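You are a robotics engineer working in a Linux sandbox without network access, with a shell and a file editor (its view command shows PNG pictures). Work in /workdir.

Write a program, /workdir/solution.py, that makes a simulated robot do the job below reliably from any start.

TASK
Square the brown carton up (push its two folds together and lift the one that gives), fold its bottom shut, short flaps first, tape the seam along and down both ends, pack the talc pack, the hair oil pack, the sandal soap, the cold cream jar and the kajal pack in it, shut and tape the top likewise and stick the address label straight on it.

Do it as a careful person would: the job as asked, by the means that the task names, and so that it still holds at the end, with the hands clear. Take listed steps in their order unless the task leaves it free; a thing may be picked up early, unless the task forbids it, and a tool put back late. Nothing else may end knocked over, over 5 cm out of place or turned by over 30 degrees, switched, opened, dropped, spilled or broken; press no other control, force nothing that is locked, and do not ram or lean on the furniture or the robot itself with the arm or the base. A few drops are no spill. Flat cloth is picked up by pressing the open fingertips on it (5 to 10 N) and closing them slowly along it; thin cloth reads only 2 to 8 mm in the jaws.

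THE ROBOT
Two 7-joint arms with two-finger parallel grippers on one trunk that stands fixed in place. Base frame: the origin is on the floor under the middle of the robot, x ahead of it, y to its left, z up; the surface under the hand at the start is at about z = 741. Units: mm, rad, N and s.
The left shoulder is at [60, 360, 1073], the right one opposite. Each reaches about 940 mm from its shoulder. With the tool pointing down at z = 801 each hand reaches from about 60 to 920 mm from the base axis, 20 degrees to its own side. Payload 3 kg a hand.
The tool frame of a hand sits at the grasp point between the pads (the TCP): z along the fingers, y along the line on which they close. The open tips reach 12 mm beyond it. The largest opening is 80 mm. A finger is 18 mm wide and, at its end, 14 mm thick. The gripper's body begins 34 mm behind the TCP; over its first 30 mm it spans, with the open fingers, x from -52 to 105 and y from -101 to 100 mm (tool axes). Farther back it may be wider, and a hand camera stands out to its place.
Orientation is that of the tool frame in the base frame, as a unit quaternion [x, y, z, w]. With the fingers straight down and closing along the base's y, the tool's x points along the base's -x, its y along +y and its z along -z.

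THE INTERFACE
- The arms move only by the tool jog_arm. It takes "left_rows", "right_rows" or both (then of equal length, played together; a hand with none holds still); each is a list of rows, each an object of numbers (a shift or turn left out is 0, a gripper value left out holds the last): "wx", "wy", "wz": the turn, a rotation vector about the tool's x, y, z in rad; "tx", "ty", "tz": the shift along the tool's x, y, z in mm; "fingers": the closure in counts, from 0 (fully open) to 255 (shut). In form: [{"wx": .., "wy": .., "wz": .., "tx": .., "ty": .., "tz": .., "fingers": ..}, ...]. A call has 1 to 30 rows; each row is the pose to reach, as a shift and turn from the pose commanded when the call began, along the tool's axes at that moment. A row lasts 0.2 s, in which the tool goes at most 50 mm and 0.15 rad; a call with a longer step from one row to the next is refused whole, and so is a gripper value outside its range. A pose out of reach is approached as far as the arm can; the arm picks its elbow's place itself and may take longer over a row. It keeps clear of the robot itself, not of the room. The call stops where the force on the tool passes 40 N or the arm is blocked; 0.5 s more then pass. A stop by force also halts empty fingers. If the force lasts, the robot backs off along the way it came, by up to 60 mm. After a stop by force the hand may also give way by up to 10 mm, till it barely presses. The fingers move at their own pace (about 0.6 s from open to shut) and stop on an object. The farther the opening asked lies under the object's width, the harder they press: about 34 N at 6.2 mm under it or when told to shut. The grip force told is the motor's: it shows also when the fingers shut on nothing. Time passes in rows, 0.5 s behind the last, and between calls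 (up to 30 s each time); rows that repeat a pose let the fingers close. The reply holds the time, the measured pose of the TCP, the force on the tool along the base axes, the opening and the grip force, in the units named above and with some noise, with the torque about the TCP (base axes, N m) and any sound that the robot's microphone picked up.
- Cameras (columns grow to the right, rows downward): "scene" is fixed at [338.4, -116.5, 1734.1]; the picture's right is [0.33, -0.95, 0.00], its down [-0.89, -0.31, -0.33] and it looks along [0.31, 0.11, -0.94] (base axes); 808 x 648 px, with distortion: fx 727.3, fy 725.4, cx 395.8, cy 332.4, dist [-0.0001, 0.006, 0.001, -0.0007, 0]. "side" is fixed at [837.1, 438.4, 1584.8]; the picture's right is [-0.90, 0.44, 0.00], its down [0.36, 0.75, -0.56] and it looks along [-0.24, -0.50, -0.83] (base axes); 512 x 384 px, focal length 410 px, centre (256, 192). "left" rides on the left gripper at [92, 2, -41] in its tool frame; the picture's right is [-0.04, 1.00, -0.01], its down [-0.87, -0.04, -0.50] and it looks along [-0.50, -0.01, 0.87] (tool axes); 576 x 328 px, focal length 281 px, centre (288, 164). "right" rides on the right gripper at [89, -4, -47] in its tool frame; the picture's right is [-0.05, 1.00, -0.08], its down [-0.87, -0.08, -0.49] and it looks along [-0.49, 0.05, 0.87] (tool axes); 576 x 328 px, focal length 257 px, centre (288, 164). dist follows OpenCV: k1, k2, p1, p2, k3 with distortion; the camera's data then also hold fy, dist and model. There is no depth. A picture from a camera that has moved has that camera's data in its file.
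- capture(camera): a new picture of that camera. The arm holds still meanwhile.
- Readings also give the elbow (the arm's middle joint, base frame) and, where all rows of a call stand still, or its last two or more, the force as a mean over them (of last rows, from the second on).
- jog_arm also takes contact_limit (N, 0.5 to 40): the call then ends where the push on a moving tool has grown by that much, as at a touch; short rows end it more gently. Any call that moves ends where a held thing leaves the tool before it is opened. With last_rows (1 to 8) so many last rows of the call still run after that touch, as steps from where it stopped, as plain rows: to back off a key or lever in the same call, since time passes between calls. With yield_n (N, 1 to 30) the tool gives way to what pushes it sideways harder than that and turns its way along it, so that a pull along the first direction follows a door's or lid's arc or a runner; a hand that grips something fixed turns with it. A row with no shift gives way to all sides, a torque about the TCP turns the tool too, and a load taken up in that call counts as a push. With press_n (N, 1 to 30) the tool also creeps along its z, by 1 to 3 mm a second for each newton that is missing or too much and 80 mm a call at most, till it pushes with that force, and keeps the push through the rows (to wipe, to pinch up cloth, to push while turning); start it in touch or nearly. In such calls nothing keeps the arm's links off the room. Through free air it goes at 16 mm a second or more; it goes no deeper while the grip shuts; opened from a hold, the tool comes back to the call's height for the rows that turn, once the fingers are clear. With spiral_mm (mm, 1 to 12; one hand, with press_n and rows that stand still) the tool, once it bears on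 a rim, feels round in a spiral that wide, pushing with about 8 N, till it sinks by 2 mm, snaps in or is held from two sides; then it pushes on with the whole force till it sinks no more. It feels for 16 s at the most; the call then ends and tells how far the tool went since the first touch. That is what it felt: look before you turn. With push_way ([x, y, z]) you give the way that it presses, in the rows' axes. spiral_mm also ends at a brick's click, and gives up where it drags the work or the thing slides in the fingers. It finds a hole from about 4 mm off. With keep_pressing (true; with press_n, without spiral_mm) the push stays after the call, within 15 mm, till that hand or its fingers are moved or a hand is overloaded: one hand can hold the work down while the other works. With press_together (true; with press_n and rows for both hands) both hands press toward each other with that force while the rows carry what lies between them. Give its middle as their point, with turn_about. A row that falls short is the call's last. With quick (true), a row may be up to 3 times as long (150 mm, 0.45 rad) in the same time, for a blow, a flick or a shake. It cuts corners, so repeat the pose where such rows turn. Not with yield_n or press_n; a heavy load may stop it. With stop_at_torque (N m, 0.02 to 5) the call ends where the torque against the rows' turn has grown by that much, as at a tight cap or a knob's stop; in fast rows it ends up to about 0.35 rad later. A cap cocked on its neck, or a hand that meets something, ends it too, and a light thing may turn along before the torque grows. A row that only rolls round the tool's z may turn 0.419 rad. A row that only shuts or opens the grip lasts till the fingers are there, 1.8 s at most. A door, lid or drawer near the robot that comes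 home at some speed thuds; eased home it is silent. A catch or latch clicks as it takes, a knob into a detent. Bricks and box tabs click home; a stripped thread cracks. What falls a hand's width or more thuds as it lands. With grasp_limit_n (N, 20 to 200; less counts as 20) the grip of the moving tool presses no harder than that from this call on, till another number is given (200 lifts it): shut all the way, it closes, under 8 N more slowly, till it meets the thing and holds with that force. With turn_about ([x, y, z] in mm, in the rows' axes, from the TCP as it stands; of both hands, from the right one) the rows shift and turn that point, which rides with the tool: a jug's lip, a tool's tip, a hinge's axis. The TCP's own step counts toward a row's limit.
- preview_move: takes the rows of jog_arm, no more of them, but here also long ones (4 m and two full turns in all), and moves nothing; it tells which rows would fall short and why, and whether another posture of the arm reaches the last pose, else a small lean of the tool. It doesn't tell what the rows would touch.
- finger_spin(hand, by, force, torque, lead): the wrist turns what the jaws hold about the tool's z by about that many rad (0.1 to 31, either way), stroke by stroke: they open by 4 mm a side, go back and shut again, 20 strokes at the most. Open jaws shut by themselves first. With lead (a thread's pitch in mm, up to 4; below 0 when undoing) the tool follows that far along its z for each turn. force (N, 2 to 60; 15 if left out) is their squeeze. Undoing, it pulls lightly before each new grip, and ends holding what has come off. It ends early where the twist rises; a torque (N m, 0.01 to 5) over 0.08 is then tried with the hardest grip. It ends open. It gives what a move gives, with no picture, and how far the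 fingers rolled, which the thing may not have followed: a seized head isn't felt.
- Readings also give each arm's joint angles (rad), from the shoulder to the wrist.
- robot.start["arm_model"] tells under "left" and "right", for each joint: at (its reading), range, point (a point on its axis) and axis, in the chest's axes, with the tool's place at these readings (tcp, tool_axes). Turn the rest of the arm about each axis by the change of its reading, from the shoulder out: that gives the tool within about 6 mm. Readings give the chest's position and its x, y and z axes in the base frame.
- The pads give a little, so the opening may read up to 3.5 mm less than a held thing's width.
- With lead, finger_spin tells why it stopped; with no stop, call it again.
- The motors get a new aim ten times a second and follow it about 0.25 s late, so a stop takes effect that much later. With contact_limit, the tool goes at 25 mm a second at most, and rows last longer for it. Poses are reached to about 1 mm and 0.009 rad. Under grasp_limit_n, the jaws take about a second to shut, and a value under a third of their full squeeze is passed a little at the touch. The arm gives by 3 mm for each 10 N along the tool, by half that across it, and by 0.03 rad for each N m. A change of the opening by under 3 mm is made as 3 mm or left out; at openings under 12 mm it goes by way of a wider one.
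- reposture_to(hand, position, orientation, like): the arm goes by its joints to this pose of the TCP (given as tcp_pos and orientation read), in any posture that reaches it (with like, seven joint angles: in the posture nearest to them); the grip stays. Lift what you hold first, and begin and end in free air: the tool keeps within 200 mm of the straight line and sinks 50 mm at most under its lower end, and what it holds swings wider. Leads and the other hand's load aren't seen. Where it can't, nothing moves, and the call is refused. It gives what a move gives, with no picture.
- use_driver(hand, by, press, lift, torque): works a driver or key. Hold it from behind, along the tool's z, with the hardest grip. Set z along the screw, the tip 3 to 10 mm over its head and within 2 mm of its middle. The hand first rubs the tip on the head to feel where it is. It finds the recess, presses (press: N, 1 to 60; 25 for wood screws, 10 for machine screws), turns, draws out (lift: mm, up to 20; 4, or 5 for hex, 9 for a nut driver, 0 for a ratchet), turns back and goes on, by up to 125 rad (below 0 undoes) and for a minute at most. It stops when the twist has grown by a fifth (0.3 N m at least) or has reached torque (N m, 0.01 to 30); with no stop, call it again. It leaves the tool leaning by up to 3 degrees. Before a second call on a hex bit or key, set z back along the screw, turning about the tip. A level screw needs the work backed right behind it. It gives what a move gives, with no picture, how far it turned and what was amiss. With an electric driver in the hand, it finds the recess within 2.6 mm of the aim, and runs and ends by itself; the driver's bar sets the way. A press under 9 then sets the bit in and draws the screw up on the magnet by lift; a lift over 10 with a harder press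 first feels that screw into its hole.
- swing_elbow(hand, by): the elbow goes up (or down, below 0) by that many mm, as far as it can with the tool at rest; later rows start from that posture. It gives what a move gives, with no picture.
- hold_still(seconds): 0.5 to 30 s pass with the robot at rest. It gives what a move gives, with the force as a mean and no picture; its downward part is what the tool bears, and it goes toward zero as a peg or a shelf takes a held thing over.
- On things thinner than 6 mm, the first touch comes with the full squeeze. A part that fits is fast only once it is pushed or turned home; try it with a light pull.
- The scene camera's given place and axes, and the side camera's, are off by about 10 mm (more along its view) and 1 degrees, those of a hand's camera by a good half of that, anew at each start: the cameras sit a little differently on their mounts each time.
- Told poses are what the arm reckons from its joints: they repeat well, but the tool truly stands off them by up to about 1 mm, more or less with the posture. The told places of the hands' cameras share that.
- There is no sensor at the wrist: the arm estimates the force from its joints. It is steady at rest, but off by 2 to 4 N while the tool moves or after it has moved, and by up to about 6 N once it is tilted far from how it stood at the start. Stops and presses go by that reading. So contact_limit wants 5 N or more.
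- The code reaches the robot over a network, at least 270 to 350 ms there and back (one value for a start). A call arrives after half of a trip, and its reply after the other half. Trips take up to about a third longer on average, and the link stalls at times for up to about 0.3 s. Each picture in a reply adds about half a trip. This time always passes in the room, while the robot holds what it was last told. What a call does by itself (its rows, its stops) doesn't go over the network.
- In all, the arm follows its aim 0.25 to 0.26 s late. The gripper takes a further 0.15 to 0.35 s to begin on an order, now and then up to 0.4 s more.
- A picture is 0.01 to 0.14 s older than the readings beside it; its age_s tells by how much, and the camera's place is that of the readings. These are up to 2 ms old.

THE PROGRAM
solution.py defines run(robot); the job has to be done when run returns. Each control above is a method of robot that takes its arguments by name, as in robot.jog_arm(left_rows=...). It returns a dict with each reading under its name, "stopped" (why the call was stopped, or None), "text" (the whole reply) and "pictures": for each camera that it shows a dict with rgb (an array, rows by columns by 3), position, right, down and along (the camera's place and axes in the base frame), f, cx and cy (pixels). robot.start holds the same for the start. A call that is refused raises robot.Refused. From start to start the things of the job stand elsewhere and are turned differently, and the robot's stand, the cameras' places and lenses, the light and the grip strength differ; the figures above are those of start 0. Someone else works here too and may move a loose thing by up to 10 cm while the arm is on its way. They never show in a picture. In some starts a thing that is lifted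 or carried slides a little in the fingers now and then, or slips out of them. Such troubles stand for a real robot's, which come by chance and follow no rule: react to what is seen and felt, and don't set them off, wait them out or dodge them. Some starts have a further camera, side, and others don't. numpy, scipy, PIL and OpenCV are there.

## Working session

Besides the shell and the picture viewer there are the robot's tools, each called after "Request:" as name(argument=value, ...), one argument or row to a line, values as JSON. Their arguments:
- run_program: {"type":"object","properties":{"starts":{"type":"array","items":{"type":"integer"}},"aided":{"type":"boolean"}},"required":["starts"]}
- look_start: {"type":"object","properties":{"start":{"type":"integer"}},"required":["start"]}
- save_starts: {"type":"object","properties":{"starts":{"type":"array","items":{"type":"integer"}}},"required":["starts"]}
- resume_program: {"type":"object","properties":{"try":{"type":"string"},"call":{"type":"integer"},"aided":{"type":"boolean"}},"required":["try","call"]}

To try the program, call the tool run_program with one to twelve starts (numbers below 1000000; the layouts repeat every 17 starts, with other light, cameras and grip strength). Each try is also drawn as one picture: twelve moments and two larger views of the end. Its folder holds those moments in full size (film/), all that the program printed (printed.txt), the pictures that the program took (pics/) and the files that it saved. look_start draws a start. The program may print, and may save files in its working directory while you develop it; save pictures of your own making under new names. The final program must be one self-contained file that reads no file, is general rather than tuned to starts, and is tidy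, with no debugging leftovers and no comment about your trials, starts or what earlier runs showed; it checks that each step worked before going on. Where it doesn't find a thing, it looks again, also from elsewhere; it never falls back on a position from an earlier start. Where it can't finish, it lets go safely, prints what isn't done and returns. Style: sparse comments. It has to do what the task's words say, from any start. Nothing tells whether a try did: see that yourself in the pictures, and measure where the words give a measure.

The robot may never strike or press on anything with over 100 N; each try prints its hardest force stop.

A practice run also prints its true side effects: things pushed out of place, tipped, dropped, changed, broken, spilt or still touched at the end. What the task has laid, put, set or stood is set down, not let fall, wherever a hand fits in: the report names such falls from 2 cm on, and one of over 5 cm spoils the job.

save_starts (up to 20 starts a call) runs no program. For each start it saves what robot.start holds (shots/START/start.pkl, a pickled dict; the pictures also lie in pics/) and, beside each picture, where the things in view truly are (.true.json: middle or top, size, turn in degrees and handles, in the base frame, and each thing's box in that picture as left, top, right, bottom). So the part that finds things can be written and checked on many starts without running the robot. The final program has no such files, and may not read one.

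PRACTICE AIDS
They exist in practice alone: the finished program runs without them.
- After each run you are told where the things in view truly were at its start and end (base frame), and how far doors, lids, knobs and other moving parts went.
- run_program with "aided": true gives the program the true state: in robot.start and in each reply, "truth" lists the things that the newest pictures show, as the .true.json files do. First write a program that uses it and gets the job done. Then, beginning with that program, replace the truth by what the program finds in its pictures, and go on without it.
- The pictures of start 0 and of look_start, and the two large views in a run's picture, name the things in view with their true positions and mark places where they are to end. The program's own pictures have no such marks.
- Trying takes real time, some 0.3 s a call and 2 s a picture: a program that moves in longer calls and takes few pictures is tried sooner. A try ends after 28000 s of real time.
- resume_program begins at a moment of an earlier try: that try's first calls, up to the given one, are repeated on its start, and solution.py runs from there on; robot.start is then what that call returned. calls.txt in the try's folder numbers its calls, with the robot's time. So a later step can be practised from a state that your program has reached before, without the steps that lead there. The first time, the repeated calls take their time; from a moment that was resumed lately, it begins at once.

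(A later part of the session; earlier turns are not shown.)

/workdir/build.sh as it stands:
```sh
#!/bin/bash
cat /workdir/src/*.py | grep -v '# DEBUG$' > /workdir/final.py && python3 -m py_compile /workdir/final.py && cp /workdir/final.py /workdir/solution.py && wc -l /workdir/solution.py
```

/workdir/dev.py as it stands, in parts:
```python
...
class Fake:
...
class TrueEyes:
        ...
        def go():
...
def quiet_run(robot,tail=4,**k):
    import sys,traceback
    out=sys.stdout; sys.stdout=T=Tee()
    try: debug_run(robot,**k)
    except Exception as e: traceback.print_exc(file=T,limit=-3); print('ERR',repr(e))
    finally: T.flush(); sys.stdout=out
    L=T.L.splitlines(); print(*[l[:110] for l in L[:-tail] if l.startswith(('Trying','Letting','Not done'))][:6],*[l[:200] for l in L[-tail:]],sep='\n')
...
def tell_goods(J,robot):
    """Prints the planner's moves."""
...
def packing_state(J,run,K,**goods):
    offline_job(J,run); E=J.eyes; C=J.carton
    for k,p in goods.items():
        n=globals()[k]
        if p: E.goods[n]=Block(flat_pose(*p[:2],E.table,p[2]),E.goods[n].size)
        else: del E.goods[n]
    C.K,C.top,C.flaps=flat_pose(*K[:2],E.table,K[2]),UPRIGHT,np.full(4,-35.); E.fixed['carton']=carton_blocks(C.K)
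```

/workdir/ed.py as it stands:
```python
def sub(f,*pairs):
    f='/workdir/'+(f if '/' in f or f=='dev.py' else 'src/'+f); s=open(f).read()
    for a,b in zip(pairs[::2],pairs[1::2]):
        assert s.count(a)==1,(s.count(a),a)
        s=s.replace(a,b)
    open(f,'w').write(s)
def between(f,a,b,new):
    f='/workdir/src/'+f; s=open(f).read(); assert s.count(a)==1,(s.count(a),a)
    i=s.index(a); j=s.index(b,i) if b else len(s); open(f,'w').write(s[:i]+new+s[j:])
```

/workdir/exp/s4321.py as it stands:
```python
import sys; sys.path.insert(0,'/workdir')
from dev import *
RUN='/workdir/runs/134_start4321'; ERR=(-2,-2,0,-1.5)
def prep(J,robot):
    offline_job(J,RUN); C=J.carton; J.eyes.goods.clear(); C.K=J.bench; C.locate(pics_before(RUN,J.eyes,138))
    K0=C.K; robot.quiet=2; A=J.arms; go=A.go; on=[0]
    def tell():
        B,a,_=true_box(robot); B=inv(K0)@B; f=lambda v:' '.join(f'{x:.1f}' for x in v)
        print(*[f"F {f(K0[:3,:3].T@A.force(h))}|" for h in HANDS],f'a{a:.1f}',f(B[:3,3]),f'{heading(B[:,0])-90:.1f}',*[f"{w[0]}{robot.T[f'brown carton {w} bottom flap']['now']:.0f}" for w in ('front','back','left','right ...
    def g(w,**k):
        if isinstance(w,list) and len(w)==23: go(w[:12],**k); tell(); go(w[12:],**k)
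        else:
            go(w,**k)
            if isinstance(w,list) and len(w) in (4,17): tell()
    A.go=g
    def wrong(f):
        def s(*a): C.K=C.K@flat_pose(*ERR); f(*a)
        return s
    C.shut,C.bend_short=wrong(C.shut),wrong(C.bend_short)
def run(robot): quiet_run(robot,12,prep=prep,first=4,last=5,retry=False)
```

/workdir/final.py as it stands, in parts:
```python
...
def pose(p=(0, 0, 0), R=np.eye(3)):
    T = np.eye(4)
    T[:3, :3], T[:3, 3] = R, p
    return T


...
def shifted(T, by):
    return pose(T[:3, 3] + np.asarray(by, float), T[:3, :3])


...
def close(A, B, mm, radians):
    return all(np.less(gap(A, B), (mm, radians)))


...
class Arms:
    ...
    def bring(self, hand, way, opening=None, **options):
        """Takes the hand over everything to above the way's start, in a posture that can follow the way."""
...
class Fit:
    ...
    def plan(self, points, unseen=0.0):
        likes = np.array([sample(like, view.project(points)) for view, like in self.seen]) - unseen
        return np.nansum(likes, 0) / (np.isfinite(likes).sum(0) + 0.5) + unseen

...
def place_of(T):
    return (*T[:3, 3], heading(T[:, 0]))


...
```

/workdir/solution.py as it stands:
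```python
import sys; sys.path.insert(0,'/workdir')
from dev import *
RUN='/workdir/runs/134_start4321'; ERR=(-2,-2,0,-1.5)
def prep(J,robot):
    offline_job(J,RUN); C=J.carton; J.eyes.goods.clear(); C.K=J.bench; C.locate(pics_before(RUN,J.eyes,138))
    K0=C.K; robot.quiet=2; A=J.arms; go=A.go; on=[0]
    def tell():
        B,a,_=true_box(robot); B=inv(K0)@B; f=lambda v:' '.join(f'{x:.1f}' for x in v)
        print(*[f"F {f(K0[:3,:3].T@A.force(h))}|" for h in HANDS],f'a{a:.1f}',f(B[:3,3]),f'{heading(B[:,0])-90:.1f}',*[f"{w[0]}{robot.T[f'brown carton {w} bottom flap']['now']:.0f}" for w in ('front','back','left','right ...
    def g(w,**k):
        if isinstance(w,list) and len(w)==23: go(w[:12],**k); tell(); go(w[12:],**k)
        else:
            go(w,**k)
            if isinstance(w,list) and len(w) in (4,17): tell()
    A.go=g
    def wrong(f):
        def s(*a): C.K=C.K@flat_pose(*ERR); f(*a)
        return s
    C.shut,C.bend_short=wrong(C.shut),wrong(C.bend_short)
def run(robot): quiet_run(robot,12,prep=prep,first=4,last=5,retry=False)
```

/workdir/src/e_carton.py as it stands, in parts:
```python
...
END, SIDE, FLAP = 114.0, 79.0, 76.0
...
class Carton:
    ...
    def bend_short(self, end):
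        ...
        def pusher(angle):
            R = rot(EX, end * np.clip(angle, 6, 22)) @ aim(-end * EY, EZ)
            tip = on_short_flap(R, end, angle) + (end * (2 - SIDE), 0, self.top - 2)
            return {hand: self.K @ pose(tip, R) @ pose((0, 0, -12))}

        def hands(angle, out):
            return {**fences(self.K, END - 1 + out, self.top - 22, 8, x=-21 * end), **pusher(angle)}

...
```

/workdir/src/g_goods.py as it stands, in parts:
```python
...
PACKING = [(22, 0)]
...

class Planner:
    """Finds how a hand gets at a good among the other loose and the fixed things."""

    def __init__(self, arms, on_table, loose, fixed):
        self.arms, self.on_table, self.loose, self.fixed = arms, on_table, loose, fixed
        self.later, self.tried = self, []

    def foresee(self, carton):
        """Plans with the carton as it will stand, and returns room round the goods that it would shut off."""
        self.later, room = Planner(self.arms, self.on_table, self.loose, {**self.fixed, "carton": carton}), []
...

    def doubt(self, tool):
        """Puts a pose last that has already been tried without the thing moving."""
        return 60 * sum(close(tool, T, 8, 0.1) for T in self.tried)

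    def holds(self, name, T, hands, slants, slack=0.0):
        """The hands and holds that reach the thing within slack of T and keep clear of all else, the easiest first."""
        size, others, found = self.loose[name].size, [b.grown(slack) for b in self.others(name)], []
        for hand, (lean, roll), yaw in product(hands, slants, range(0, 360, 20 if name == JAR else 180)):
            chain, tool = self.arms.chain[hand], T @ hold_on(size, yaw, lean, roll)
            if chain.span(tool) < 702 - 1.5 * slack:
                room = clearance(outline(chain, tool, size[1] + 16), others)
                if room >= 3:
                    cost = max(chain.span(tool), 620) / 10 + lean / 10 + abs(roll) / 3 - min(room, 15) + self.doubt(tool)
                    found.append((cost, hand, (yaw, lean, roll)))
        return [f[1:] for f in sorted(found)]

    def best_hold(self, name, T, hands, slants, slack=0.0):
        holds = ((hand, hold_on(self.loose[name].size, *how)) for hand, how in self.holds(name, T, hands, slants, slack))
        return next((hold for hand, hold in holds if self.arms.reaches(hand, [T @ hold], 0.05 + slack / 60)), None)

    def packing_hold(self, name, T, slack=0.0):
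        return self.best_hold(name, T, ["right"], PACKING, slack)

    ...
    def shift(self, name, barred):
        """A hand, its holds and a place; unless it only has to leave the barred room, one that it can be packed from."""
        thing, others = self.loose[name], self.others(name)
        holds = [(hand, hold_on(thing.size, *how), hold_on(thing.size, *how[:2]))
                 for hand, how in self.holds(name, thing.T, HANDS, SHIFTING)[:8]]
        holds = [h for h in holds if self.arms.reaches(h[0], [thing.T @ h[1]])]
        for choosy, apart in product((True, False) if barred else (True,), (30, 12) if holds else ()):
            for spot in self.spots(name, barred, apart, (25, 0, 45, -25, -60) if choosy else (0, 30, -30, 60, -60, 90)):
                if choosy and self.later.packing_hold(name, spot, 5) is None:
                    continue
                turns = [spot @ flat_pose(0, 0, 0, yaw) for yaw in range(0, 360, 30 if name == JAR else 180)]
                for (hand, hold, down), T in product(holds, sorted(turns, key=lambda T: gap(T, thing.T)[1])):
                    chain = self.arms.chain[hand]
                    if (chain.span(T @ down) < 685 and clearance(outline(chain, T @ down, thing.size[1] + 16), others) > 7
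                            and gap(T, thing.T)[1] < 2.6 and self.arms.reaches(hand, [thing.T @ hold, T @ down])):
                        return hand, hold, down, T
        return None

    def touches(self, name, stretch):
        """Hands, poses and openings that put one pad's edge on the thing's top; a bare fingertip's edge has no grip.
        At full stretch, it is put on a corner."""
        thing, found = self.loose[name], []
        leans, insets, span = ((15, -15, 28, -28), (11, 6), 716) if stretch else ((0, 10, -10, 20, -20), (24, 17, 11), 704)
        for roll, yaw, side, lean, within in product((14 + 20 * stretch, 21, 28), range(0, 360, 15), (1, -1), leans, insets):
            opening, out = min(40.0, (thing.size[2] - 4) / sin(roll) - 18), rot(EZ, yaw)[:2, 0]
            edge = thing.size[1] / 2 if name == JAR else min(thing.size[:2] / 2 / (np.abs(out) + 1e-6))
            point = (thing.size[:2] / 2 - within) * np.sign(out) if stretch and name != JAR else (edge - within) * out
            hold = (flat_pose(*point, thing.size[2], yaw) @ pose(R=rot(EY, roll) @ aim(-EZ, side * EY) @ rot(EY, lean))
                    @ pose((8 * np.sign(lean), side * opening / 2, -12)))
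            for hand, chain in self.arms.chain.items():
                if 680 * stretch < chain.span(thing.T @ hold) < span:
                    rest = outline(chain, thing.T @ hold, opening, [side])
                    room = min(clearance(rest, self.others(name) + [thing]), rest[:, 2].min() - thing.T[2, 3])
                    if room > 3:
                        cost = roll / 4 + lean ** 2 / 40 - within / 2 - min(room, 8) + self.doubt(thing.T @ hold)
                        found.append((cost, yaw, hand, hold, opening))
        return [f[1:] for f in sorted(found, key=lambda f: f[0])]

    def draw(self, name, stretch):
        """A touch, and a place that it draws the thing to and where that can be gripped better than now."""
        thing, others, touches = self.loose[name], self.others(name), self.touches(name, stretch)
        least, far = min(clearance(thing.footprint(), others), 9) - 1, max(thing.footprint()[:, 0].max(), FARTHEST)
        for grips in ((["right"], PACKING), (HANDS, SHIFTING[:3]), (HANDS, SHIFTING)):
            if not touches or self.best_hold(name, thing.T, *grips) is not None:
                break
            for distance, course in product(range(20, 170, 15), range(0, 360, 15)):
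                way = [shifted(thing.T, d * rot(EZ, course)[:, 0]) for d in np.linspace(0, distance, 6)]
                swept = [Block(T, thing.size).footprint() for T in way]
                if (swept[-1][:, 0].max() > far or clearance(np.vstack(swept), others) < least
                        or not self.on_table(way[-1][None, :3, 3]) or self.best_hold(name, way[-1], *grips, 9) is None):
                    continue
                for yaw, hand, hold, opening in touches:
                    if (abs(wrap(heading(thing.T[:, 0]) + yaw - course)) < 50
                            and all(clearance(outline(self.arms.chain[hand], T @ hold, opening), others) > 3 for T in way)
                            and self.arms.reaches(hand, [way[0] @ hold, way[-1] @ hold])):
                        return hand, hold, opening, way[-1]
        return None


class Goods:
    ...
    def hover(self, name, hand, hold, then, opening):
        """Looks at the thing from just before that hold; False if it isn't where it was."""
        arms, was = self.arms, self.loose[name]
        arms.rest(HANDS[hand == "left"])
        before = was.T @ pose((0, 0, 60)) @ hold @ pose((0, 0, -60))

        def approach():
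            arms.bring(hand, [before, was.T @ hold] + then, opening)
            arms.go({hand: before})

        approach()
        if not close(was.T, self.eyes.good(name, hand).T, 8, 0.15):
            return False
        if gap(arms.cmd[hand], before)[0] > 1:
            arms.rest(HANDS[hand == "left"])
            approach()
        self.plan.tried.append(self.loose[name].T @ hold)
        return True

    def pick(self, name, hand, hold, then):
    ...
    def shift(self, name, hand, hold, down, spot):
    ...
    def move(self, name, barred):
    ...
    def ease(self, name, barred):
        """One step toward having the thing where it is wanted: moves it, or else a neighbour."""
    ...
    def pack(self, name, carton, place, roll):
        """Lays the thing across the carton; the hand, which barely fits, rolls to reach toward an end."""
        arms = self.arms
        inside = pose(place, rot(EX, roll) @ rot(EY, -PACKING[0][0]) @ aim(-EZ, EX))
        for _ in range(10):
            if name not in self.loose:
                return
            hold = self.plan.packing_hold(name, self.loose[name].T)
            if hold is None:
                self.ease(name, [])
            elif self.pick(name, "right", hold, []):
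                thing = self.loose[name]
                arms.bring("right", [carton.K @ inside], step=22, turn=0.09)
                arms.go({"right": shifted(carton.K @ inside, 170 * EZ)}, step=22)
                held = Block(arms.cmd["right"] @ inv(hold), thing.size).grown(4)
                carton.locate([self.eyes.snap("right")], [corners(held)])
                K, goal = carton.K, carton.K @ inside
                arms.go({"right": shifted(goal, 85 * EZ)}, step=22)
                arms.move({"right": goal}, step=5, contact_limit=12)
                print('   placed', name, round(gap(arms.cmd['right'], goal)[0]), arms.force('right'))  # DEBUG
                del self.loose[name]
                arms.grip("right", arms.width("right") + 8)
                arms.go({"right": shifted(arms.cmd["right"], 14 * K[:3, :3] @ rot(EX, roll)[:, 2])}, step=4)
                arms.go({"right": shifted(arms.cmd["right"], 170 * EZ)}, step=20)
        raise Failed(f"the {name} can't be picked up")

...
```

Request:
resume_program(
  try="134_start4321",
  call=138,
  aided=true,
)

```text
start 4321: the program ran to its end; ended at 474 s after 62 calls; force stops 0; side effects: none; picture: runs/141_start4321/film.png
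truly, at the start (base frame, mm): brown carton middle [694.0, -178.0, 748.0], turned -99.0 degrees; talc pack middle [885.0, -43.0, 761.0], turned 102.0 degrees; brown carton inside top [652.0, -172.0, 825.0], turned -99.0 degrees; hair oil pack middle [642.0, 95.0, 764.0], turned -75.0 degrees; sandal soap middle [745.0, 52.0, 760.0], turned 32.0 degrees; cold cream jar middle [572.0, 109.0, 763.0], turned -142.0 degrees; kajal pack middle [554.0, -25.0, 756.0], turned -102.0 degrees; address label middle [851.0, 180.0, 822.0], turned -93.0 degrees; brown carton back bottom flap middle [586.0, -313.0, 757.0], turned to 0.0 degrees (shut 90.0, open 0.0); brown carton right bottom flap middle [584.0, -348.0, 751.0], turned to -0.0 degrees (shut 90.0, open 0.0); brown carton back wall middle [671.0, -326.0, 757.0], turned to 178.0 degrees (shut 90.0, open 0.0); brown carton right wall middle [665.0, -361.0, 751.0], turned to 2.0 degrees (shut 90.0, open 0.0); brown carton front bottom flap middle [609.0, -165.0, 748.0], turned to 0.0 degrees (shut 90.0, open 0.0); brown carton left bottom flap middle [618.0, -131.0, 755.0], turned to 0.0 degrees (shut 90.0, open 0.0); brown carton back top flap middle [756.0, -340.0, 757.0], turned to 0.0 degrees (shut 90.0, open 0.0); brown carton right top flap middle [747.0, -374.0, 751.0], turned to -0.0 degrees (shut 90.0, open 0.0)
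truly, at the end (base frame, mm): brown carton middle [577.0, -299.0, 871.0], turned -82.0 degrees; talc pack middle [558.0, 199.0, 761.0], turned 0.0 degrees; brown carton inside top [653.0, -288.0, 913.0], turned -82.0 degrees; hair oil pack middle [642.0, 95.0, 764.0], turned -75.0 degrees; sandal soap middle [745.0, 52.0, 760.0], turned 32.0 degrees; cold cream jar middle [572.0, 109.0, 763.0], turned -142.0 degrees; kajal pack middle [559.0, -1.0, 756.0], turned -155.0 degrees; address label middle [851.0, 180.0, 822.0], turned -93.0 degrees; brown carton right bottom flap middle [665.0, -363.0, 916.0], turned to 88.2 degrees (shut 90.0, open 0.0); brown carton right wall middle [670.0, -401.0, 871.0], turned to 88.2 degrees (shut 90.0, open 0.0); brown carton back bottom flap middle [702.0, -285.0, 945.0], turned to 46.7 degrees (shut 90.0, open 0.0); brown carton front bottom flap middle [605.0, -295.0, 945.0], turned to 46.6 degrees (shut 90.0, open 0.0); brown carton left bottom flap middle [642.0, -217.0, 916.0], turned to 88.2 degrees (shut 90.0, open 0.0); brown carton left wall middle [638.0, -179.0, 871.0], turned to 88.2 degrees (shut 90.0, open 0.0); brown carton back wall middle [730.0, -281.0, 871.0], turned to 91.8 degrees (shut 90.0, open 0.0); brown carton right top flap middle [669.0, -401.0, 788.0], turned to -0.0 degrees (shut 90.0, open 0.0)
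truly, parts that move: brown carton back bottom flap turns from 90 (shut) to 0 (open) degrees: 0 at the start, -0.3 to 87.9 on the way, 46.7 at the end; brown carton right bottom flap turns from 90 (shut) to 0 (open) degrees: -0 at the start, -0 to 104.3 on the way, 88.2 at the end; brown carton back wall turns from 90 (shut) to 0 (open) degrees: 178 at the start, 90.3 to 178 on the way, 91.8 at the end; brown carton right wall turns from 90 (shut) to 0 (open) degrees: 2 at the start, 2 to 89.7 on the way, 88.2 at the end; brown carton front bottom flap turns from 90 (shut) to 0 (open) degrees: 0 at the start, -0.2 to 88.2 on the way, 46.6 at the end; brown carton left bottom flap turns from 90 (shut) to 0 (open) degrees: 0 at the start, 0 to 101.3 on the way, 88.2 at the end; brown carton back top flap turns from 90 (shut) to 0 (open) degrees: 0 at the start, 0 to 1.2 on the way, 0.4 at the end; brown carton right top flap turns from 90 (shut) to 0 (open) degrees: -0 at the start, -0 to -0 on the way, -0 at the end
   [0] see carton 659 -281 8 [174   0   1   0  -1   0] q82 e(0.4 -1.0 -0.8) a89 
== 4 bend the short bottom flaps [0] 313s real 0
F -2.5 8.1 5.0| F -3.5 -5.6 -3.0| a87.5 -0.4 -3.3 124.5 1.1 f0 b0 l14 r-0
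F 0.0 3.2 8.6| F -3.5 -3.8 -1.5| a87.6 -0.0 -2.9 124.8 0.7 f1 b0 l95 r-0
   [16] see carton 659 -282 8 [174  -2   1  49  -1   0] q75 e(0.4 -0.5 -0.4) a87 lb48
F -3.1 6.3 0.9| F -3.5 -7.0 1.2| a87.5 1.1 -3.3 124.7 1.7 f1 b0 l48 r14
F -2.3 4.8 1.8| F -4.0 -0.5 4.8| a87.5 -2.1 -4.9 125.5 1.8 f0 b1 l48 r98
   [32] see carton 657 -287 9 [174  -2   2  47  -1  52] q79 e(0.3 -0.8 -0.3) a87 lb48 rb51
== 5 fold the bottom shut [32] 377s real 55
F -0.6 2.9 9.2| F -3.1 -0.2 6.3| a87.4 -1.8 -5.9 124.4 1.6 f-0 b-0 l100 r103
   [62] see carton 652 -290 8 [174  -1  47  88  46  88] q80 e(-1.1 0.1 -0.2) a88 bb47 fb47
END 473.8 147
```

```bash
cd /workdir && python - <<'E'
from ed import *
sub('src/e_carton.py','(end * (2 - SIDE), 0, self.top - 2)','(2 - SIDE, 0, self.top - 2)','8, x=-21 * end)','8, x=-22)')
E
sed -i 's/ERR=(-2,-2,0,-1.5)/ERR=(-2,2,0,-1.5)/; s/quiet_run(robot,12/quiet_run(robot,10/' exp/s4321.py && cp exp/s4321.py solution.py
```

```text
(no output)
```

Request:
resume_program(
  try="134_start4321",
  call=138,
  aided=true,
)

```text
start 4321: the program ran to its end; ended at 471 s after 62 calls; force stops 0; side effects: none; picture: runs/142_start4321/film.png
truly, at the start (base frame, mm): brown carton middle [694.0, -178.0, 748.0], turned -99.0 degrees; talc pack middle [885.0, -43.0, 761.0], turned 102.0 degrees; brown carton inside top [652.0, -172.0, 825.0], turned -99.0 degrees; hair oil pack middle [642.0, 95.0, 764.0], turned -75.0 degrees; sandal soap middle [745.0, 52.0, 760.0], turned 32.0 degrees; cold cream jar middle [572.0, 109.0, 763.0], turned -142.0 degrees; kajal pack middle [554.0, -25.0, 756.0], turned -102.0 degrees; address label middle [851.0, 180.0, 822.0], turned -93.0 degrees; brown carton back bottom flap middle [586.0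, -313.0, 757.0], turned to 0.0 degrees (shut 90.0, open 0.0); brown carton right bottom flap middle [584.0, -348.0, 751.0], turned to -0.0 degrees (shut 90.0, open 0.0); brown carton back wall middle [671.0, -326.0, 757.0], turned to 178.0 degrees (shut 90.0, open 0.0); brown carton right wall middle [665.0, -361.0, 751.0], turned to 2.0 degrees (shut 90.0, open 0.0); brown carton front bottom flap middle [609.0, -165.0, 748.0], turned to 0.0 degrees (shut 90.0, open 0.0); brown carton left bottom flap middle [618.0, -131.0, 755.0], turned to 0.0 degrees (shut 90.0, open 0.0); brown carton back top flap middle [756.0, -340.0, 757.0], turned to 0.0 degrees (shut 90.0, open 0.0); brown carton right top flap middle [747.0, -374.0, 751.0], turned to -0.0 degrees (shut 90.0, open 0.0)
truly, at the end (base frame, mm): brown carton middle [580.0, -289.0, 871.0], turned -83.0 degrees; talc pack middle [558.0, 199.0, 761.0], turned 0.0 degrees; brown carton inside top [657.0, -280.0, 913.0], turned -83.0 degrees; hair oil pack middle [642.0, 95.0, 764.0], turned -75.0 degrees; sandal soap middle [745.0, 52.0, 760.0], turned 32.0 degrees; cold cream jar middle [572.0, 109.0, 763.0], turned -142.0 degrees; kajal pack middle [559.0, -1.0, 756.0], turned -155.0 degrees; address label middle [851.0, 180.0, 822.0], turned -93.0 degrees; brown carton right bottom flap middle [666.0, -355.0, 916.0], turned to 87.8 degrees (shut 90.0, open 0.0); brown carton right wall middle [670.0, -393.0, 871.0], turned to 88.7 degrees (shut 90.0, open 0.0); brown carton back bottom flap middle [706.0, -277.0, 945.0], turned to 46.7 degrees (shut 90.0, open 0.0); brown carton front bottom flap middle [608.0, -286.0, 945.0], turned to 46.3 degrees (shut 90.0, open 0.0); brown carton left bottom flap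 middle [647.0, -209.0, 916.0], turned to 87.7 degrees (shut 90.0, open 0.0); brown carton left wall middle [643.0, -171.0, 871.0], turned to 88.7 degrees (shut 90.0, open 0.0); brown carton back wall middle [733.0, -274.0, 871.0], turned to 91.3 degrees (shut 90.0, open 0.0); brown carton right top flap middle [670.0, -393.0, 788.0], turned to -0.0 degrees (shut 90.0, open 0.0)
truly, parts that move: brown carton back bottom flap turns from 90 (shut) to 0 (open) degrees: 0 at the start, -1.5 to 88.2 on the way, 46.7 at the end; brown carton right bottom flap turns from 90 (shut) to 0 (open) degrees: -0 at the start, -0 to 103.5 on the way, 87.8 at the end; brown carton back wall turns from 90 (shut) to 0 (open) degrees: 178 at the start, 90.1 to 178 on the way, 91.3 at the end; brown carton right wall turns from 90 (shut) to 0 (open) degrees: 2 at the start, 2 to 89.9 on the way, 88.7 at the end; brown carton front bottom flap turns from 90 (shut) to 0 (open) degrees: 0 at the start, -0.9 to 88.4 on the way, 46.3 at the end; brown carton left bottom flap turns from 90 (shut) to 0 (open) degrees: 0 at the start, 0 to 101.3 on the way, 87.7 at the end; brown carton back top flap turns from 90 (shut) to 0 (open) degrees: 0 at the start, 0 to 1.3 on the way, 1.3 at the end; brown carton right top flap turns from 90 (shut) to 0 (open) degrees: -0 at the start, -0 to -0 on the way, -0 at the end
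F -2.1 8.4 4.5| F -3.7 -5.4 -3.4| a87.4 -0.4 0.8 124.5 1.3 f0 b0 l14 r-0
F -0.2 3.4 8.5| F -3.9 -4.5 -1.8| a87.6 0.1 1.3 124.8 0.9 f1 b0 l95 r-0
   [16] see carton 659 -278 8 [174  -2   1  49   0   0] q77 e(0.3 -0.4 -0.4) a87 lb48
F -1.9 6.3 1.9| F -4.6 -6.1 1.7| a86.9 0.3 3.6 124.7 1.0 f0 b0 l48 r14
F -1.2 5.1 3.3| F -4.3 -1.5 2.5| a87.4 -1.0 2.5 124.8 0.4 f-0 b0 l48 r103
   [32] see carton 657 -281 8 [174  -2   0  48  -2  53] q81 e(0.5 -0.4 -0.4) a87 lb48 rb52
== 5 fold the bottom shut [32] 374s real 54
F 0.2 0.6 9.9| F -5.0 -0.7 5.8| a87.4 -1.9 1.0 124.5 0.5 f-1 b-2 l99 r103
   [62] see carton 656 -282 7 [174  -1  47  88  46  88] q82 e(-0.9 -0.1 -0.3) a89 bb47 fb46
END 470.8 141
```

```bash
cd /workdir && python - <<'E'
from ed import *
sub('src/g_goods.py',
'''class Planner:
''','''def before(tool):
    """Where the hand looks at a thing on its way to that pose."""
    return shifted(tool, 60 * EZ) @ pose((0, 0, -60))


class Planner:
''',
'''    def doubt(self, tool):
        """Puts a pose last that has already been tried without the thing moving."""
        return 60 * sum(close(tool, T, 8, 0.1) for T in self.tried)
''','''    def tries(self, tool):
        return sum(close(tool, T, 8, 0.1) for T in self.tried)

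    def reaches(self, hand, way, room=0.05):
        return self.arms.reaches(hand, [before(way[0])] + way, room)
''',
'+ self.doubt(tool)','+ 60 * self.tries(tool)',
'+ self.doubt(thing.T @ hold)','+ 60 * self.tries(thing.T @ hold)',
'self.arms.reaches(hand, [T @ hold], 0.05','self.reaches(hand, [T @ hold], 0.05',
'self.arms.reaches(h[0],','self.reaches(h[0],',
'self.arms.reaches(hand, [thing.T @ hold, T @ down])','self.reaches(hand, [thing.T @ hold, T @ down])',
'self.arms.reaches(hand, [way[0] @ hold, way[-1] @ hold])','self.reaches(hand, [way[0] @ hold, way[-1] @ hold])',
'''        before = was.T @ pose((0, 0, 60)) @ hold @ pose((0, 0, -60))

        def approach():
            arms.bring(hand, [before, was.T @ hold] + then, opening)
            arms.go({hand: before})
''','''        way = [before(was.T @ hold), was.T @ hold] + then
        self.plan.tried.append(way[1])

        def approach():
            arms.bring(hand, way, opening)
            arms.go({hand: way[0]})
''',
'''        if gap(arms.cmd[hand], before)[0] > 1:''','''        if gap(arms.cmd[hand], way[0])[0] > 1:''',
'''        self.plan.tried.append(self.loose[name].T @ hold)
''','',
'''                self.ease(name, [])
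            elif self.pick(''','''                self.ease(name, [])
            elif self.plan.tries(self.loose[name].T @ hold) > 1 and self.move(name, [self.loose[name]]):
                continue
            elif self.pick(''')
E
grep -n "reaches" src/*.py | cut -c1-140; cat exp/all17.sh; cat > exp/t576.py <<'E'
import sys; sys.path.insert(0,'/workdir')
from dev import *
def prep(J,robot):
    packing_state(J,'/workdir/runs/134_start576',(661,-282,7),TALC=(678,-39,-136),OIL=(625,164,45),KAJAL=(737,60,156),JAR=(642,89,0)); 
    if robot: tell_goods(J,robot)
def run(robot): quiet_run(robot,14,prep=prep,first=11,last=11,retry=True)
if __name__=='__main__':
    J=Job(Fake(15)); prep(J,None); P=J.goods.plan; T=J.eyes.goods[TALC].T
    print({n:np.round(place_of(b.T)) for n,b in J.eyes.goods.items()})
    print(P.holds(TALC,T,['right'],PACKING),P.packing_hold(TALC,T)); p=P.shift(TALC,[]); print(p and (p[0],np.round(place_of(p[3]))))
E
python exp/t576.py
```

```text
src/b_arms.py:146:    def reaches(self, hand, way, room=0.05):
src/f_tape.py:63:                         if self.arms.reaches("right", [self.G @ g, goal @ g], room)), None)
src/f_tape.py:78:            if clearance(hand, self.eyes.fixed["carton"]) > 0 and hand[:, 1].min() > park[1, 3] - 140 and arms.reaches("rig
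src/g_goods.py:46:    def reaches(self, hand, way, room=0.05):
src/g_goods.py:47:        return self.arms.reaches(hand, [before(way[0])] + way, room)
src/g_goods.py:63:        return next((hold for hand, hold in holds if self.reaches(hand, [T @ hold], 0.05 + slack / 60)), None)
src/g_goods.py:84:        holds = [h for h in holds if self.reaches(h[0], [thing.T @ h[1]])]
src/g_goods.py:93:                            and gap(T, thing.T)[1] < 2.6 and self.reaches(hand, [thing.T @ hold, T @ down])):
src/g_goods.py:133:                            and self.reaches(hand, [way[0] @ hold, way[-1] @ hold])):
#!/bin/bash
# usage: all17.sh seeds out
cd /workdir
(for g in '111_start51[0-6]' 104_start403 126_start23457; do python3 exp/plansim2.py "$g" "$1"; done > v/$2.a 2>&1) &
(for g in '111_start51[7-9]' '111_start52*' 103_start404 '104_start40[567]'; do python3 exp/plansim2.py "$g" "$1"; done > v/$2.b 2>&1) &
wait; cat v/$2.a v/$2.b
   gun 4111 q0.93 / 1050 q0.45
{'talc pack': array([ 678.,  -39.,  748., -136.]), 'hair oil pack': array([625., 164., 748.,  45.]), 'sandal soap': array([735., 185., 748.,  84.]), 'cold cream jar': array([642.,  89., 748.,   0.]), 'kajal pack': array([737.,  60., 748., 156.])}
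[('right', (0, 22, 0))] None
('left', array([680., -20., 748., -60.]))
```

```bash
cd /workdir && (bash exp/all17.sh '[0,1,10,11]' /tmp/p1.txt > /dev/null 2>&1 &) ; bash exp/all17.sh '[2,12,13,14]' /tmp/p2.txt >/dev/null 2>&1; sleep 45; cat /tmp/p1.txt /tmp/p2.txt | sed -E 's/[0-9]+ [0-9]+ [0-9]+s; /./g' | cut -c1-260
```

```text
cat: /tmp/p1.txt: No such file or directory
cat: /tmp/p2.txt: No such file or directory
```

```bash
cd /workdir && timeout 570 bash exp/all17.sh '[0,1,2,10,11,12]' p1 | sed -E 's/[0-9]+ [0-9]+ [0-9]+s; /./g' | cut -c1-260; grep -n "" runs/134_start576/calls.txt | tail -45 | awk '{printf "%s %s; ", $1,$4}' | sed -E 's/[0-9]+://g'
```

```text
................................................................518 8 11 | Sl:talc>680,20 Sl:oil>560,240 | ok ok ok Sl:cream>660,200 ok M:kajal>892,-5 HAUL FAIL no hand gets at the kajal pack 4s [892.  -5.]119
............................405 14 10 | Sr:oil>640,20 M:talc>891,-66 Sr:sandal>600,200 Dr:talc>826,-66 Sl:oil>700,260 Dl:kajal>660,-1 Sl:kajal>820,260 Sl:cream>700,200 Sr:talc>640,20 | ok Dl:oil>730,279 Sl:oil>640,100 ok ok Sl:cream>660,200 ok Sl:kajal>660,200
..............
360 jog_arm; 361 capture; 362 jog_arm; 363 jog_arm; 364 jog_arm; 365 capture; 366 jog_arm; 367 jog_arm; 368 jog_arm; 369 jog_arm; 370 capture; 371 jog_arm; 372 reposture_to; 373 jog_arm; 374 jog_arm; 375 capture; 376 jog_arm; 377 jog_arm; 378 jog_arm; 379 jog_arm; 380 jog_arm; 381 jog_arm; 382 jog_arm; 383 jog_arm; 384 jog_arm; 385 jog_arm; 386 jog_arm; 387 jog_arm; 388 capture; 389 jog_arm; 390 capture; 391 jog_arm; 392 jog_arm; 393 jog_arm; 394 capture; 395 jog_arm; 396 capture; 397 jog_arm; 398 jog_arm; 399 jog_arm; 400 capture; 401 jog_arm; 402 capture; 403 jog_arm; 404 jog_arm; 
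```

```bash
cd /workdir && grep -c FAIL v/p1.a v/p1.b; ./build.sh && cp solution.py v/final_143.py && python -c "import ast;ast.parse(open('solution.py').read())" && python -m pyflakes solution.py 2>/dev/null; cat exp/inside.py; python exp/inside.py 134 561 562 564 250013
```

```text
v/p1.a:0
v/p1.b:1
1924 /workdir/solution.py
"""The last picture from over the open carton (the last good is in the hand). usage: run starts..."""
import sys,glob,json,numpy as np
from PIL import Image, ImageDraw
ims=[]
for s in sys.argv[2:]:
    fs=[]
    for f in sorted(glob.glob(f'runs/{sys.argv[1]}_start{s}/pics/*_right.json')):
        d=json.load(open(f)); p=d['position']
        if 690<p[0]<790 and -400<p[1]<-170 and 990<p[2]<1080 and d['along'][2]<-0.85 and int(f.split('/')[-1].split('_')[0])>250: fs.append(f[:-4]+'png')
    im=Image.open(fs[-1]).convert('RGB').crop((88,0,488,328)); ImageDraw.Draw(im).text((3,3),f'{s} {len(fs)} '+fs[-1][-13:],fill='yellow'); ims.append(np.asarray(im))
ims+=[0*ims[0]]*(-len(ims)%3)
Image.fromarray(np.vstack([np.hstack(ims[i:i+3]) for i in range(0,len(ims),3)])).save('v/b.png')
```

View /workdir/v/b.png

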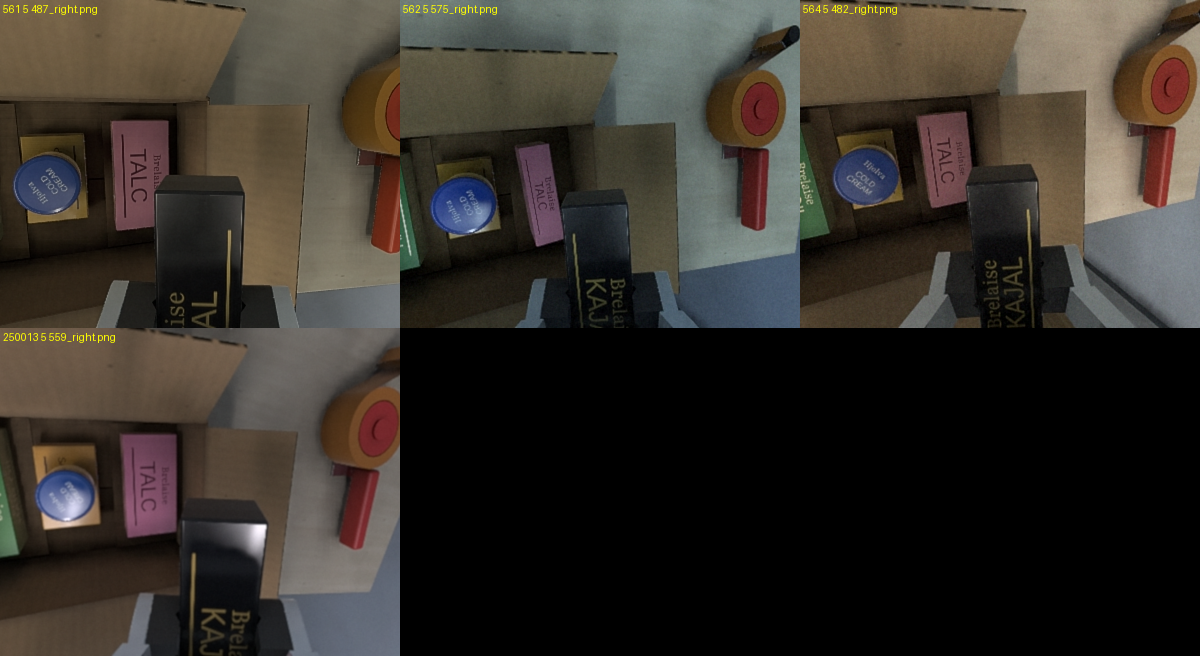

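Request:
run_program(
  starts=[593,4338,568,569,570,571,572,573,574,575,577,578],
)

```text
start 593: the program ran to its end; ended at 1592 s after 719 calls; force stops 0; side effects: none; picture: runs/143_start593/film.png
truly, at the start (base frame, mm): brown carton middle [790.0, -258.0, 749.0], turned -116.0 degrees; talc pack middle [838.0, -14.0, 762.0], turned -93.0 degrees; brown carton inside top [752.0, -240.0, 826.0], turned -116.0 degrees; hair oil pack middle [698.0, -21.0, 765.0], turned 0.0 degrees; sandal soap middle [735.0, 184.0, 760.0], turned 83.0 degrees; cold cream jar middle [642.0, 89.0, 765.0], turned 98.0 degrees; kajal pack middle [659.0, -151.0, 757.0], turned 79.0 degrees; address label middle [865.0, 118.0, 822.0], turned -98.0 degrees; brown carton back bottom flap middle [647.0, -356.0, 758.0], turned to 0.0 degrees (shut 90.0, open 0.0); brown carton right bottom flap middle [635.0, -389.0, 751.0], turned to -0.0 degrees (shut 90.0, open 0.0); brown carton back wall middle [725.0, -393.0, 758.0], turned to 178.0 degrees (shut 90.0, open 0.0); brown carton right wall middle [710.0, -425.0, 751.0], turned to 2.0 degrees (shut 90.0, open 0.0); brown carton front bottom flap middle [713.0, -221.0, 749.0], turned to 0.0 degrees (shut 90.0, open 0.0); brown carton left bottom flap middle [731.0, -191.0, 755.0], turned to 0.0 degrees (shut 90.0, open 0.0); label feeder middle [890.0, 114.0, 785.0], turned -98.0 degrees; brown carton back top flap middle [803.0, -431.0, 758.0], turned to 0.0 degrees (shut 90.0, open 0.0)
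truly, at the end (base frame, mm): brown carton middle [656.0, -164.0, 797.0], turned -9.0 degrees; talc pack middle [716.0, -251.0, 769.0], turned 78.0 degrees; brown carton inside top [644.0, -240.0, 755.0], turned -9.0 degrees; hair oil pack middle [578.0, -219.0, 772.0], turned 79.0 degrees; sandal soap middle [642.0, -231.0, 764.0], turned 81.0 degrees; cold cream jar middle [641.0, -228.0, 795.0], turned 176.0 degrees; kajal pack middle [705.0, -248.0, 793.0], turned -102.0 degrees; address label middle [651.0, -206.0, 847.0], turned -99.0 degrees; brown carton back top flap middle [638.0, -278.0, 845.0], turned to 90.2 degrees (shut 90.0, open 0.0); brown carton left top flap middle [571.0, -228.0, 841.0], turned to 89.9 degrees (shut 90.0, open 0.0); brown carton back wall middle [632.0, -316.0, 797.0], turned to 90.4 degrees (shut 90.0, open 0.0); brown carton left wall middle [533.0, -222.0, 797.0], turned to 89.6 degrees (shut 90.0, open 0.0)
truly, parts that move: brown carton back bottom flap turns from 90 (shut) to 0 (open) degrees: 0 at the start, -1 to 90.3 on the way, 90 at the end; brown carton right bottom flap turns from 90 (shut) to 0 (open) degrees: -0 at the start, -0 to 101.4 on the way, 89.7 at the end; brown carton back wall turns from 90 (shut) to 0 (open) degrees: 178 at the start, 47.7 to 178 on the way, 90.4 at the end; brown carton right wall turns from 90 (shut) to 0 (open) degrees: 2 at the start, 2 to 132.3 on the way, 89.6 at the end; brown carton front bottom flap turns from 90 (shut) to 0 (open) degrees: 0 at the start, -0.7 to 90.3 on the way, 90 at the end; brown carton left bottom flap turns from 90 (shut) to 0 (open) degrees: 0 at the start, 0 to 100.5 on the way, 89.7 at the end; brown carton back top flap turns from 90 (shut)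 to 0 (open) degrees: 0 at the start, -43.9 to 90.3 on the way, 90.2 at the end; brown carton left wall turns from 90 (shut) to 0 (open) degrees: 2 at the start, 2 to 97.8 on the way, 89.6 at the end
The parcel is packed, taped and labelled.

start 4338: the program ran to its end; ended at 1650 s after 723 calls; force stops 0; side effects: none; picture: runs/143_start4338/film.png
truly, at the start (base frame, mm): brown carton middle [694.0, -178.0, 748.0], turned -99.0 degrees; talc pack middle [885.0, -43.0, 761.0], turned 102.0 degrees; brown carton inside top [652.0, -172.0, 825.0], turned -99.0 degrees; hair oil pack middle [642.0, 95.0, 764.0], turned -75.0 degrees; sandal soap middle [745.0, 52.0, 760.0], turned 32.0 degrees; cold cream jar middle [572.0, 109.0, 763.0], turned -142.0 degrees; kajal pack middle [554.0, -25.0, 756.0], turned -102.0 degrees; address label middle [851.0, 180.0, 822.0], turned -93.0 degrees; brown carton back bottom flap middle [586.0, -313.0, 757.0], turned to 0.0 degrees (shut 90.0, open 0.0); brown carton right bottom flap middle [584.0, -348.0, 751.0], turned to -0.0 degrees (shut 90.0, open 0.0); brown carton front bottom flap middle [609.0, -165.0, 748.0], turned to 0.0 degrees (shut 90.0, open 0.0); label feeder middle [877.0, 178.0, 784.0], turned -93.0 degrees; brown carton left bottom flap middle [618.0, -131.0, 755.0], turned to 0.0 degrees (shut 90.0, open 0.0); brown carton back wall middle [671.0, -326.0, 757.0], turned to 178.0 degrees (shut 90.0, open 0.0); brown carton right wall middle [665.0, -361.0, 751.0], turned to 2.0 degrees (shut 90.0, open 0.0); brown carton left wall middle [699.0, -144.0, 755.0], turned to 2.0 degrees (shut 90.0, open 0.0)
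truly, at the end (base frame, mm): brown carton middle [655.0, -163.0, 796.0], turned -8.0 degrees; talc pack middle [713.0, -251.0, 768.0], turned -101.0 degrees; brown carton inside top [644.0, -239.0, 754.0], turned -8.0 degrees; hair oil pack middle [576.0, -218.0, 771.0], turned -101.0 degrees; sandal soap middle [640.0, -230.0, 763.0], turned 81.0 degrees; cold cream jar middle [637.0, -230.0, 793.0], turned -85.0 degrees; kajal pack middle [701.0, -248.0, 792.0], turned 79.0 degrees; address label middle [650.0, -208.0, 847.0], turned -99.0 degrees; brown carton back top flap middle [638.0, -277.0, 845.0], turned to 90.2 degrees (shut 90.0, open 0.0); brown carton left top flap middle [571.0, -228.0, 841.0], turned to 89.9 degrees (shut 90.0, open 0.0); brown carton back wall middle [633.0, -315.0, 797.0], turned to 90.2 degrees (shut 90.0, open 0.0); brown carton left wall middle [533.0, -223.0, 797.0], turned to 89.8 degrees (shut 90.0, open 0.0)
truly, parts that move: brown carton back bottom flap turns from 90 (shut) to 0 (open) degrees: 0 at the start, -1.4 to 90.3 on the way, 90 at the end; brown carton right bottom flap turns from 90 (shut) to 0 (open) degrees: -0 at the start, -0 to 104 on the way, 89.7 at the end; brown carton front bottom flap turns from 90 (shut) to 0 (open) degrees: 0 at the start, -1.5 to 90.3 on the way, 90 at the end; brown carton left bottom flap turns from 90 (shut) to 0 (open) degrees: 0 at the start, 0 to 102.3 on the way, 89.7 at the end; brown carton back wall turns from 90 (shut) to 0 (open) degrees: 178 at the start, 47.8 to 178 on the way, 90.2 at the end; brown carton right wall turns from 90 (shut) to 0 (open) degrees: 2 at the start, 2 to 132.2 on the way, 89.8 at the end; brown carton left wall turns from 90 (shut) to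 0 (open) degrees: 2 at the start, 2 to 101.1 on the way, 89.8 at the end; brown carton left top flap turns from 90 (shut) to 0 (open) degrees: 0 at the start, -34.6 to 104.7 on the way, 89.9 at the end
Trying to pack the cold cream jar: the right hand has missed its hold.
The parcel is packed, taped and labelled.

start 568: the program ran to its end; ended at 1547 s after 700 calls; force stops 0; side effects: none; picture: runs/143_start568/film.png
truly, at the start (base frame, mm): brown carton middle [765.0, -148.0, 737.0], turned -85.0 degrees; talc pack middle [827.0, 97.0, 750.0], turned -69.0 degrees; brown carton inside top [723.0, -152.0, 813.0], turned -85.0 degrees; hair oil pack middle [616.0, 118.0, 753.0], turned -37.0 degrees; sandal soap middle [632.0, 276.0, 748.0], turned -76.0 degrees; cold cream jar middle [728.0, 206.0, 753.0], turned 129.0 degrees; kajal pack middle [648.0, 29.0, 745.0], turned 6.0 degrees; address label middle [844.0, 243.0, 810.0], turned -75.0 degrees; brown carton back bottom flap middle [692.0, -305.0, 746.0], turned to 0.0 degrees (shut 90.0, open 0.0); brown carton front bottom flap middle [679.0, -155.0, 737.0], turned to 0.0 degrees (shut 90.0, open 0.0); brown carton left bottom flap middle [680.0, -120.0, 743.0], turned to 0.0 degrees (shut 90.0, open 0.0); label feeder middle [869.0, 250.0, 772.0], turned -75.0 degrees; brown carton back wall middle [778.0, -298.0, 746.0], turned to 178.0 degrees (shut 90.0, open 0.0); brown carton left wall middle [762.0, -113.0, 743.0], turned to 2.0 degrees (shut 90.0, open 0.0); brown carton back top flap middle [864.0, -290.0, 746.0], turned to 0.0 degrees (shut 90.0, open 0.0); brown carton front top flap middle [851.0, -141.0, 737.0], turned to 0.0 degrees (shut 90.0, open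 0.0)
truly, at the end (base frame, mm): brown carton middle [661.0, -163.0, 785.0], turned -9.0 degrees; talc pack middle [721.0, -249.0, 757.0], turned 79.0 degrees; hair oil pack middle [581.0, -222.0, 760.0], turned 80.0 degrees; sandal soap middle [646.0, -230.0, 752.0], turned -99.0 degrees; cold cream jar middle [644.0, -227.0, 783.0], turned 167.0 degrees; kajal pack middle [706.0, -245.0, 782.0], turned 79.0 degrees; address label middle [655.0, -208.0, 835.0], turned -99.0 degrees; brown carton back top flap middle [644.0, -278.0, 833.0], turned to 90.2 degrees (shut 90.0, open 0.0); brown carton left top flap middle [576.0, -228.0, 829.0], turned to 89.9 degrees (shut 90.0, open 0.0); brown carton back wall middle [638.0, -315.0, 785.0], turned to 90.2 degrees (shut 90.0, open 0.0); brown carton left wall middle [539.0, -223.0, 785.0], turned to 89.8 degrees (shut 90.0, open 0.0)
truly, parts that move: brown carton back bottom flap turns from 90 (shut) to 0 (open) degrees: 0 at the start, -1.5 to 90.3 on the way, 90 at the end; brown carton front bottom flap turns from 90 (shut) to 0 (open) degrees: 0 at the start, -1.4 to 90.3 on the way, 90 at the end; brown carton left bottom flap turns from 90 (shut) to 0 (open) degrees: 0 at the start, 0 to 102.4 on the way, 89.7 at the end; brown carton back wall turns from 90 (shut) to 0 (open) degrees: 178 at the start, 47.9 to 178 on the way, 90.2 at the end; brown carton left wall turns from 90 (shut) to 0 (open) degrees: 2 at the start, 2 to 132.1 on the way, 89.8 at the end; brown carton back top flap turns from 90 (shut) to 0 (open) degrees: 0 at the start, -44.1 to 90.3 on the way, 90.2 at the end; brown carton front top flap turns from 90 (shut) to 0 (open) degrees: 0 at the start, -34.9 to 90.3 on the way, 90.2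 at the end; brown carton left top flap turns from 90 (shut) to 0 (open) degrees: 0 at the start, -34.1 to 102.1 on the way, 89.9 at the end
The parcel is packed, taped and labelled.

start 569: the program ran to its end; ended at 1635 s after 733 calls; force stops 0; side effects: none; picture: runs/143_start569/film.png
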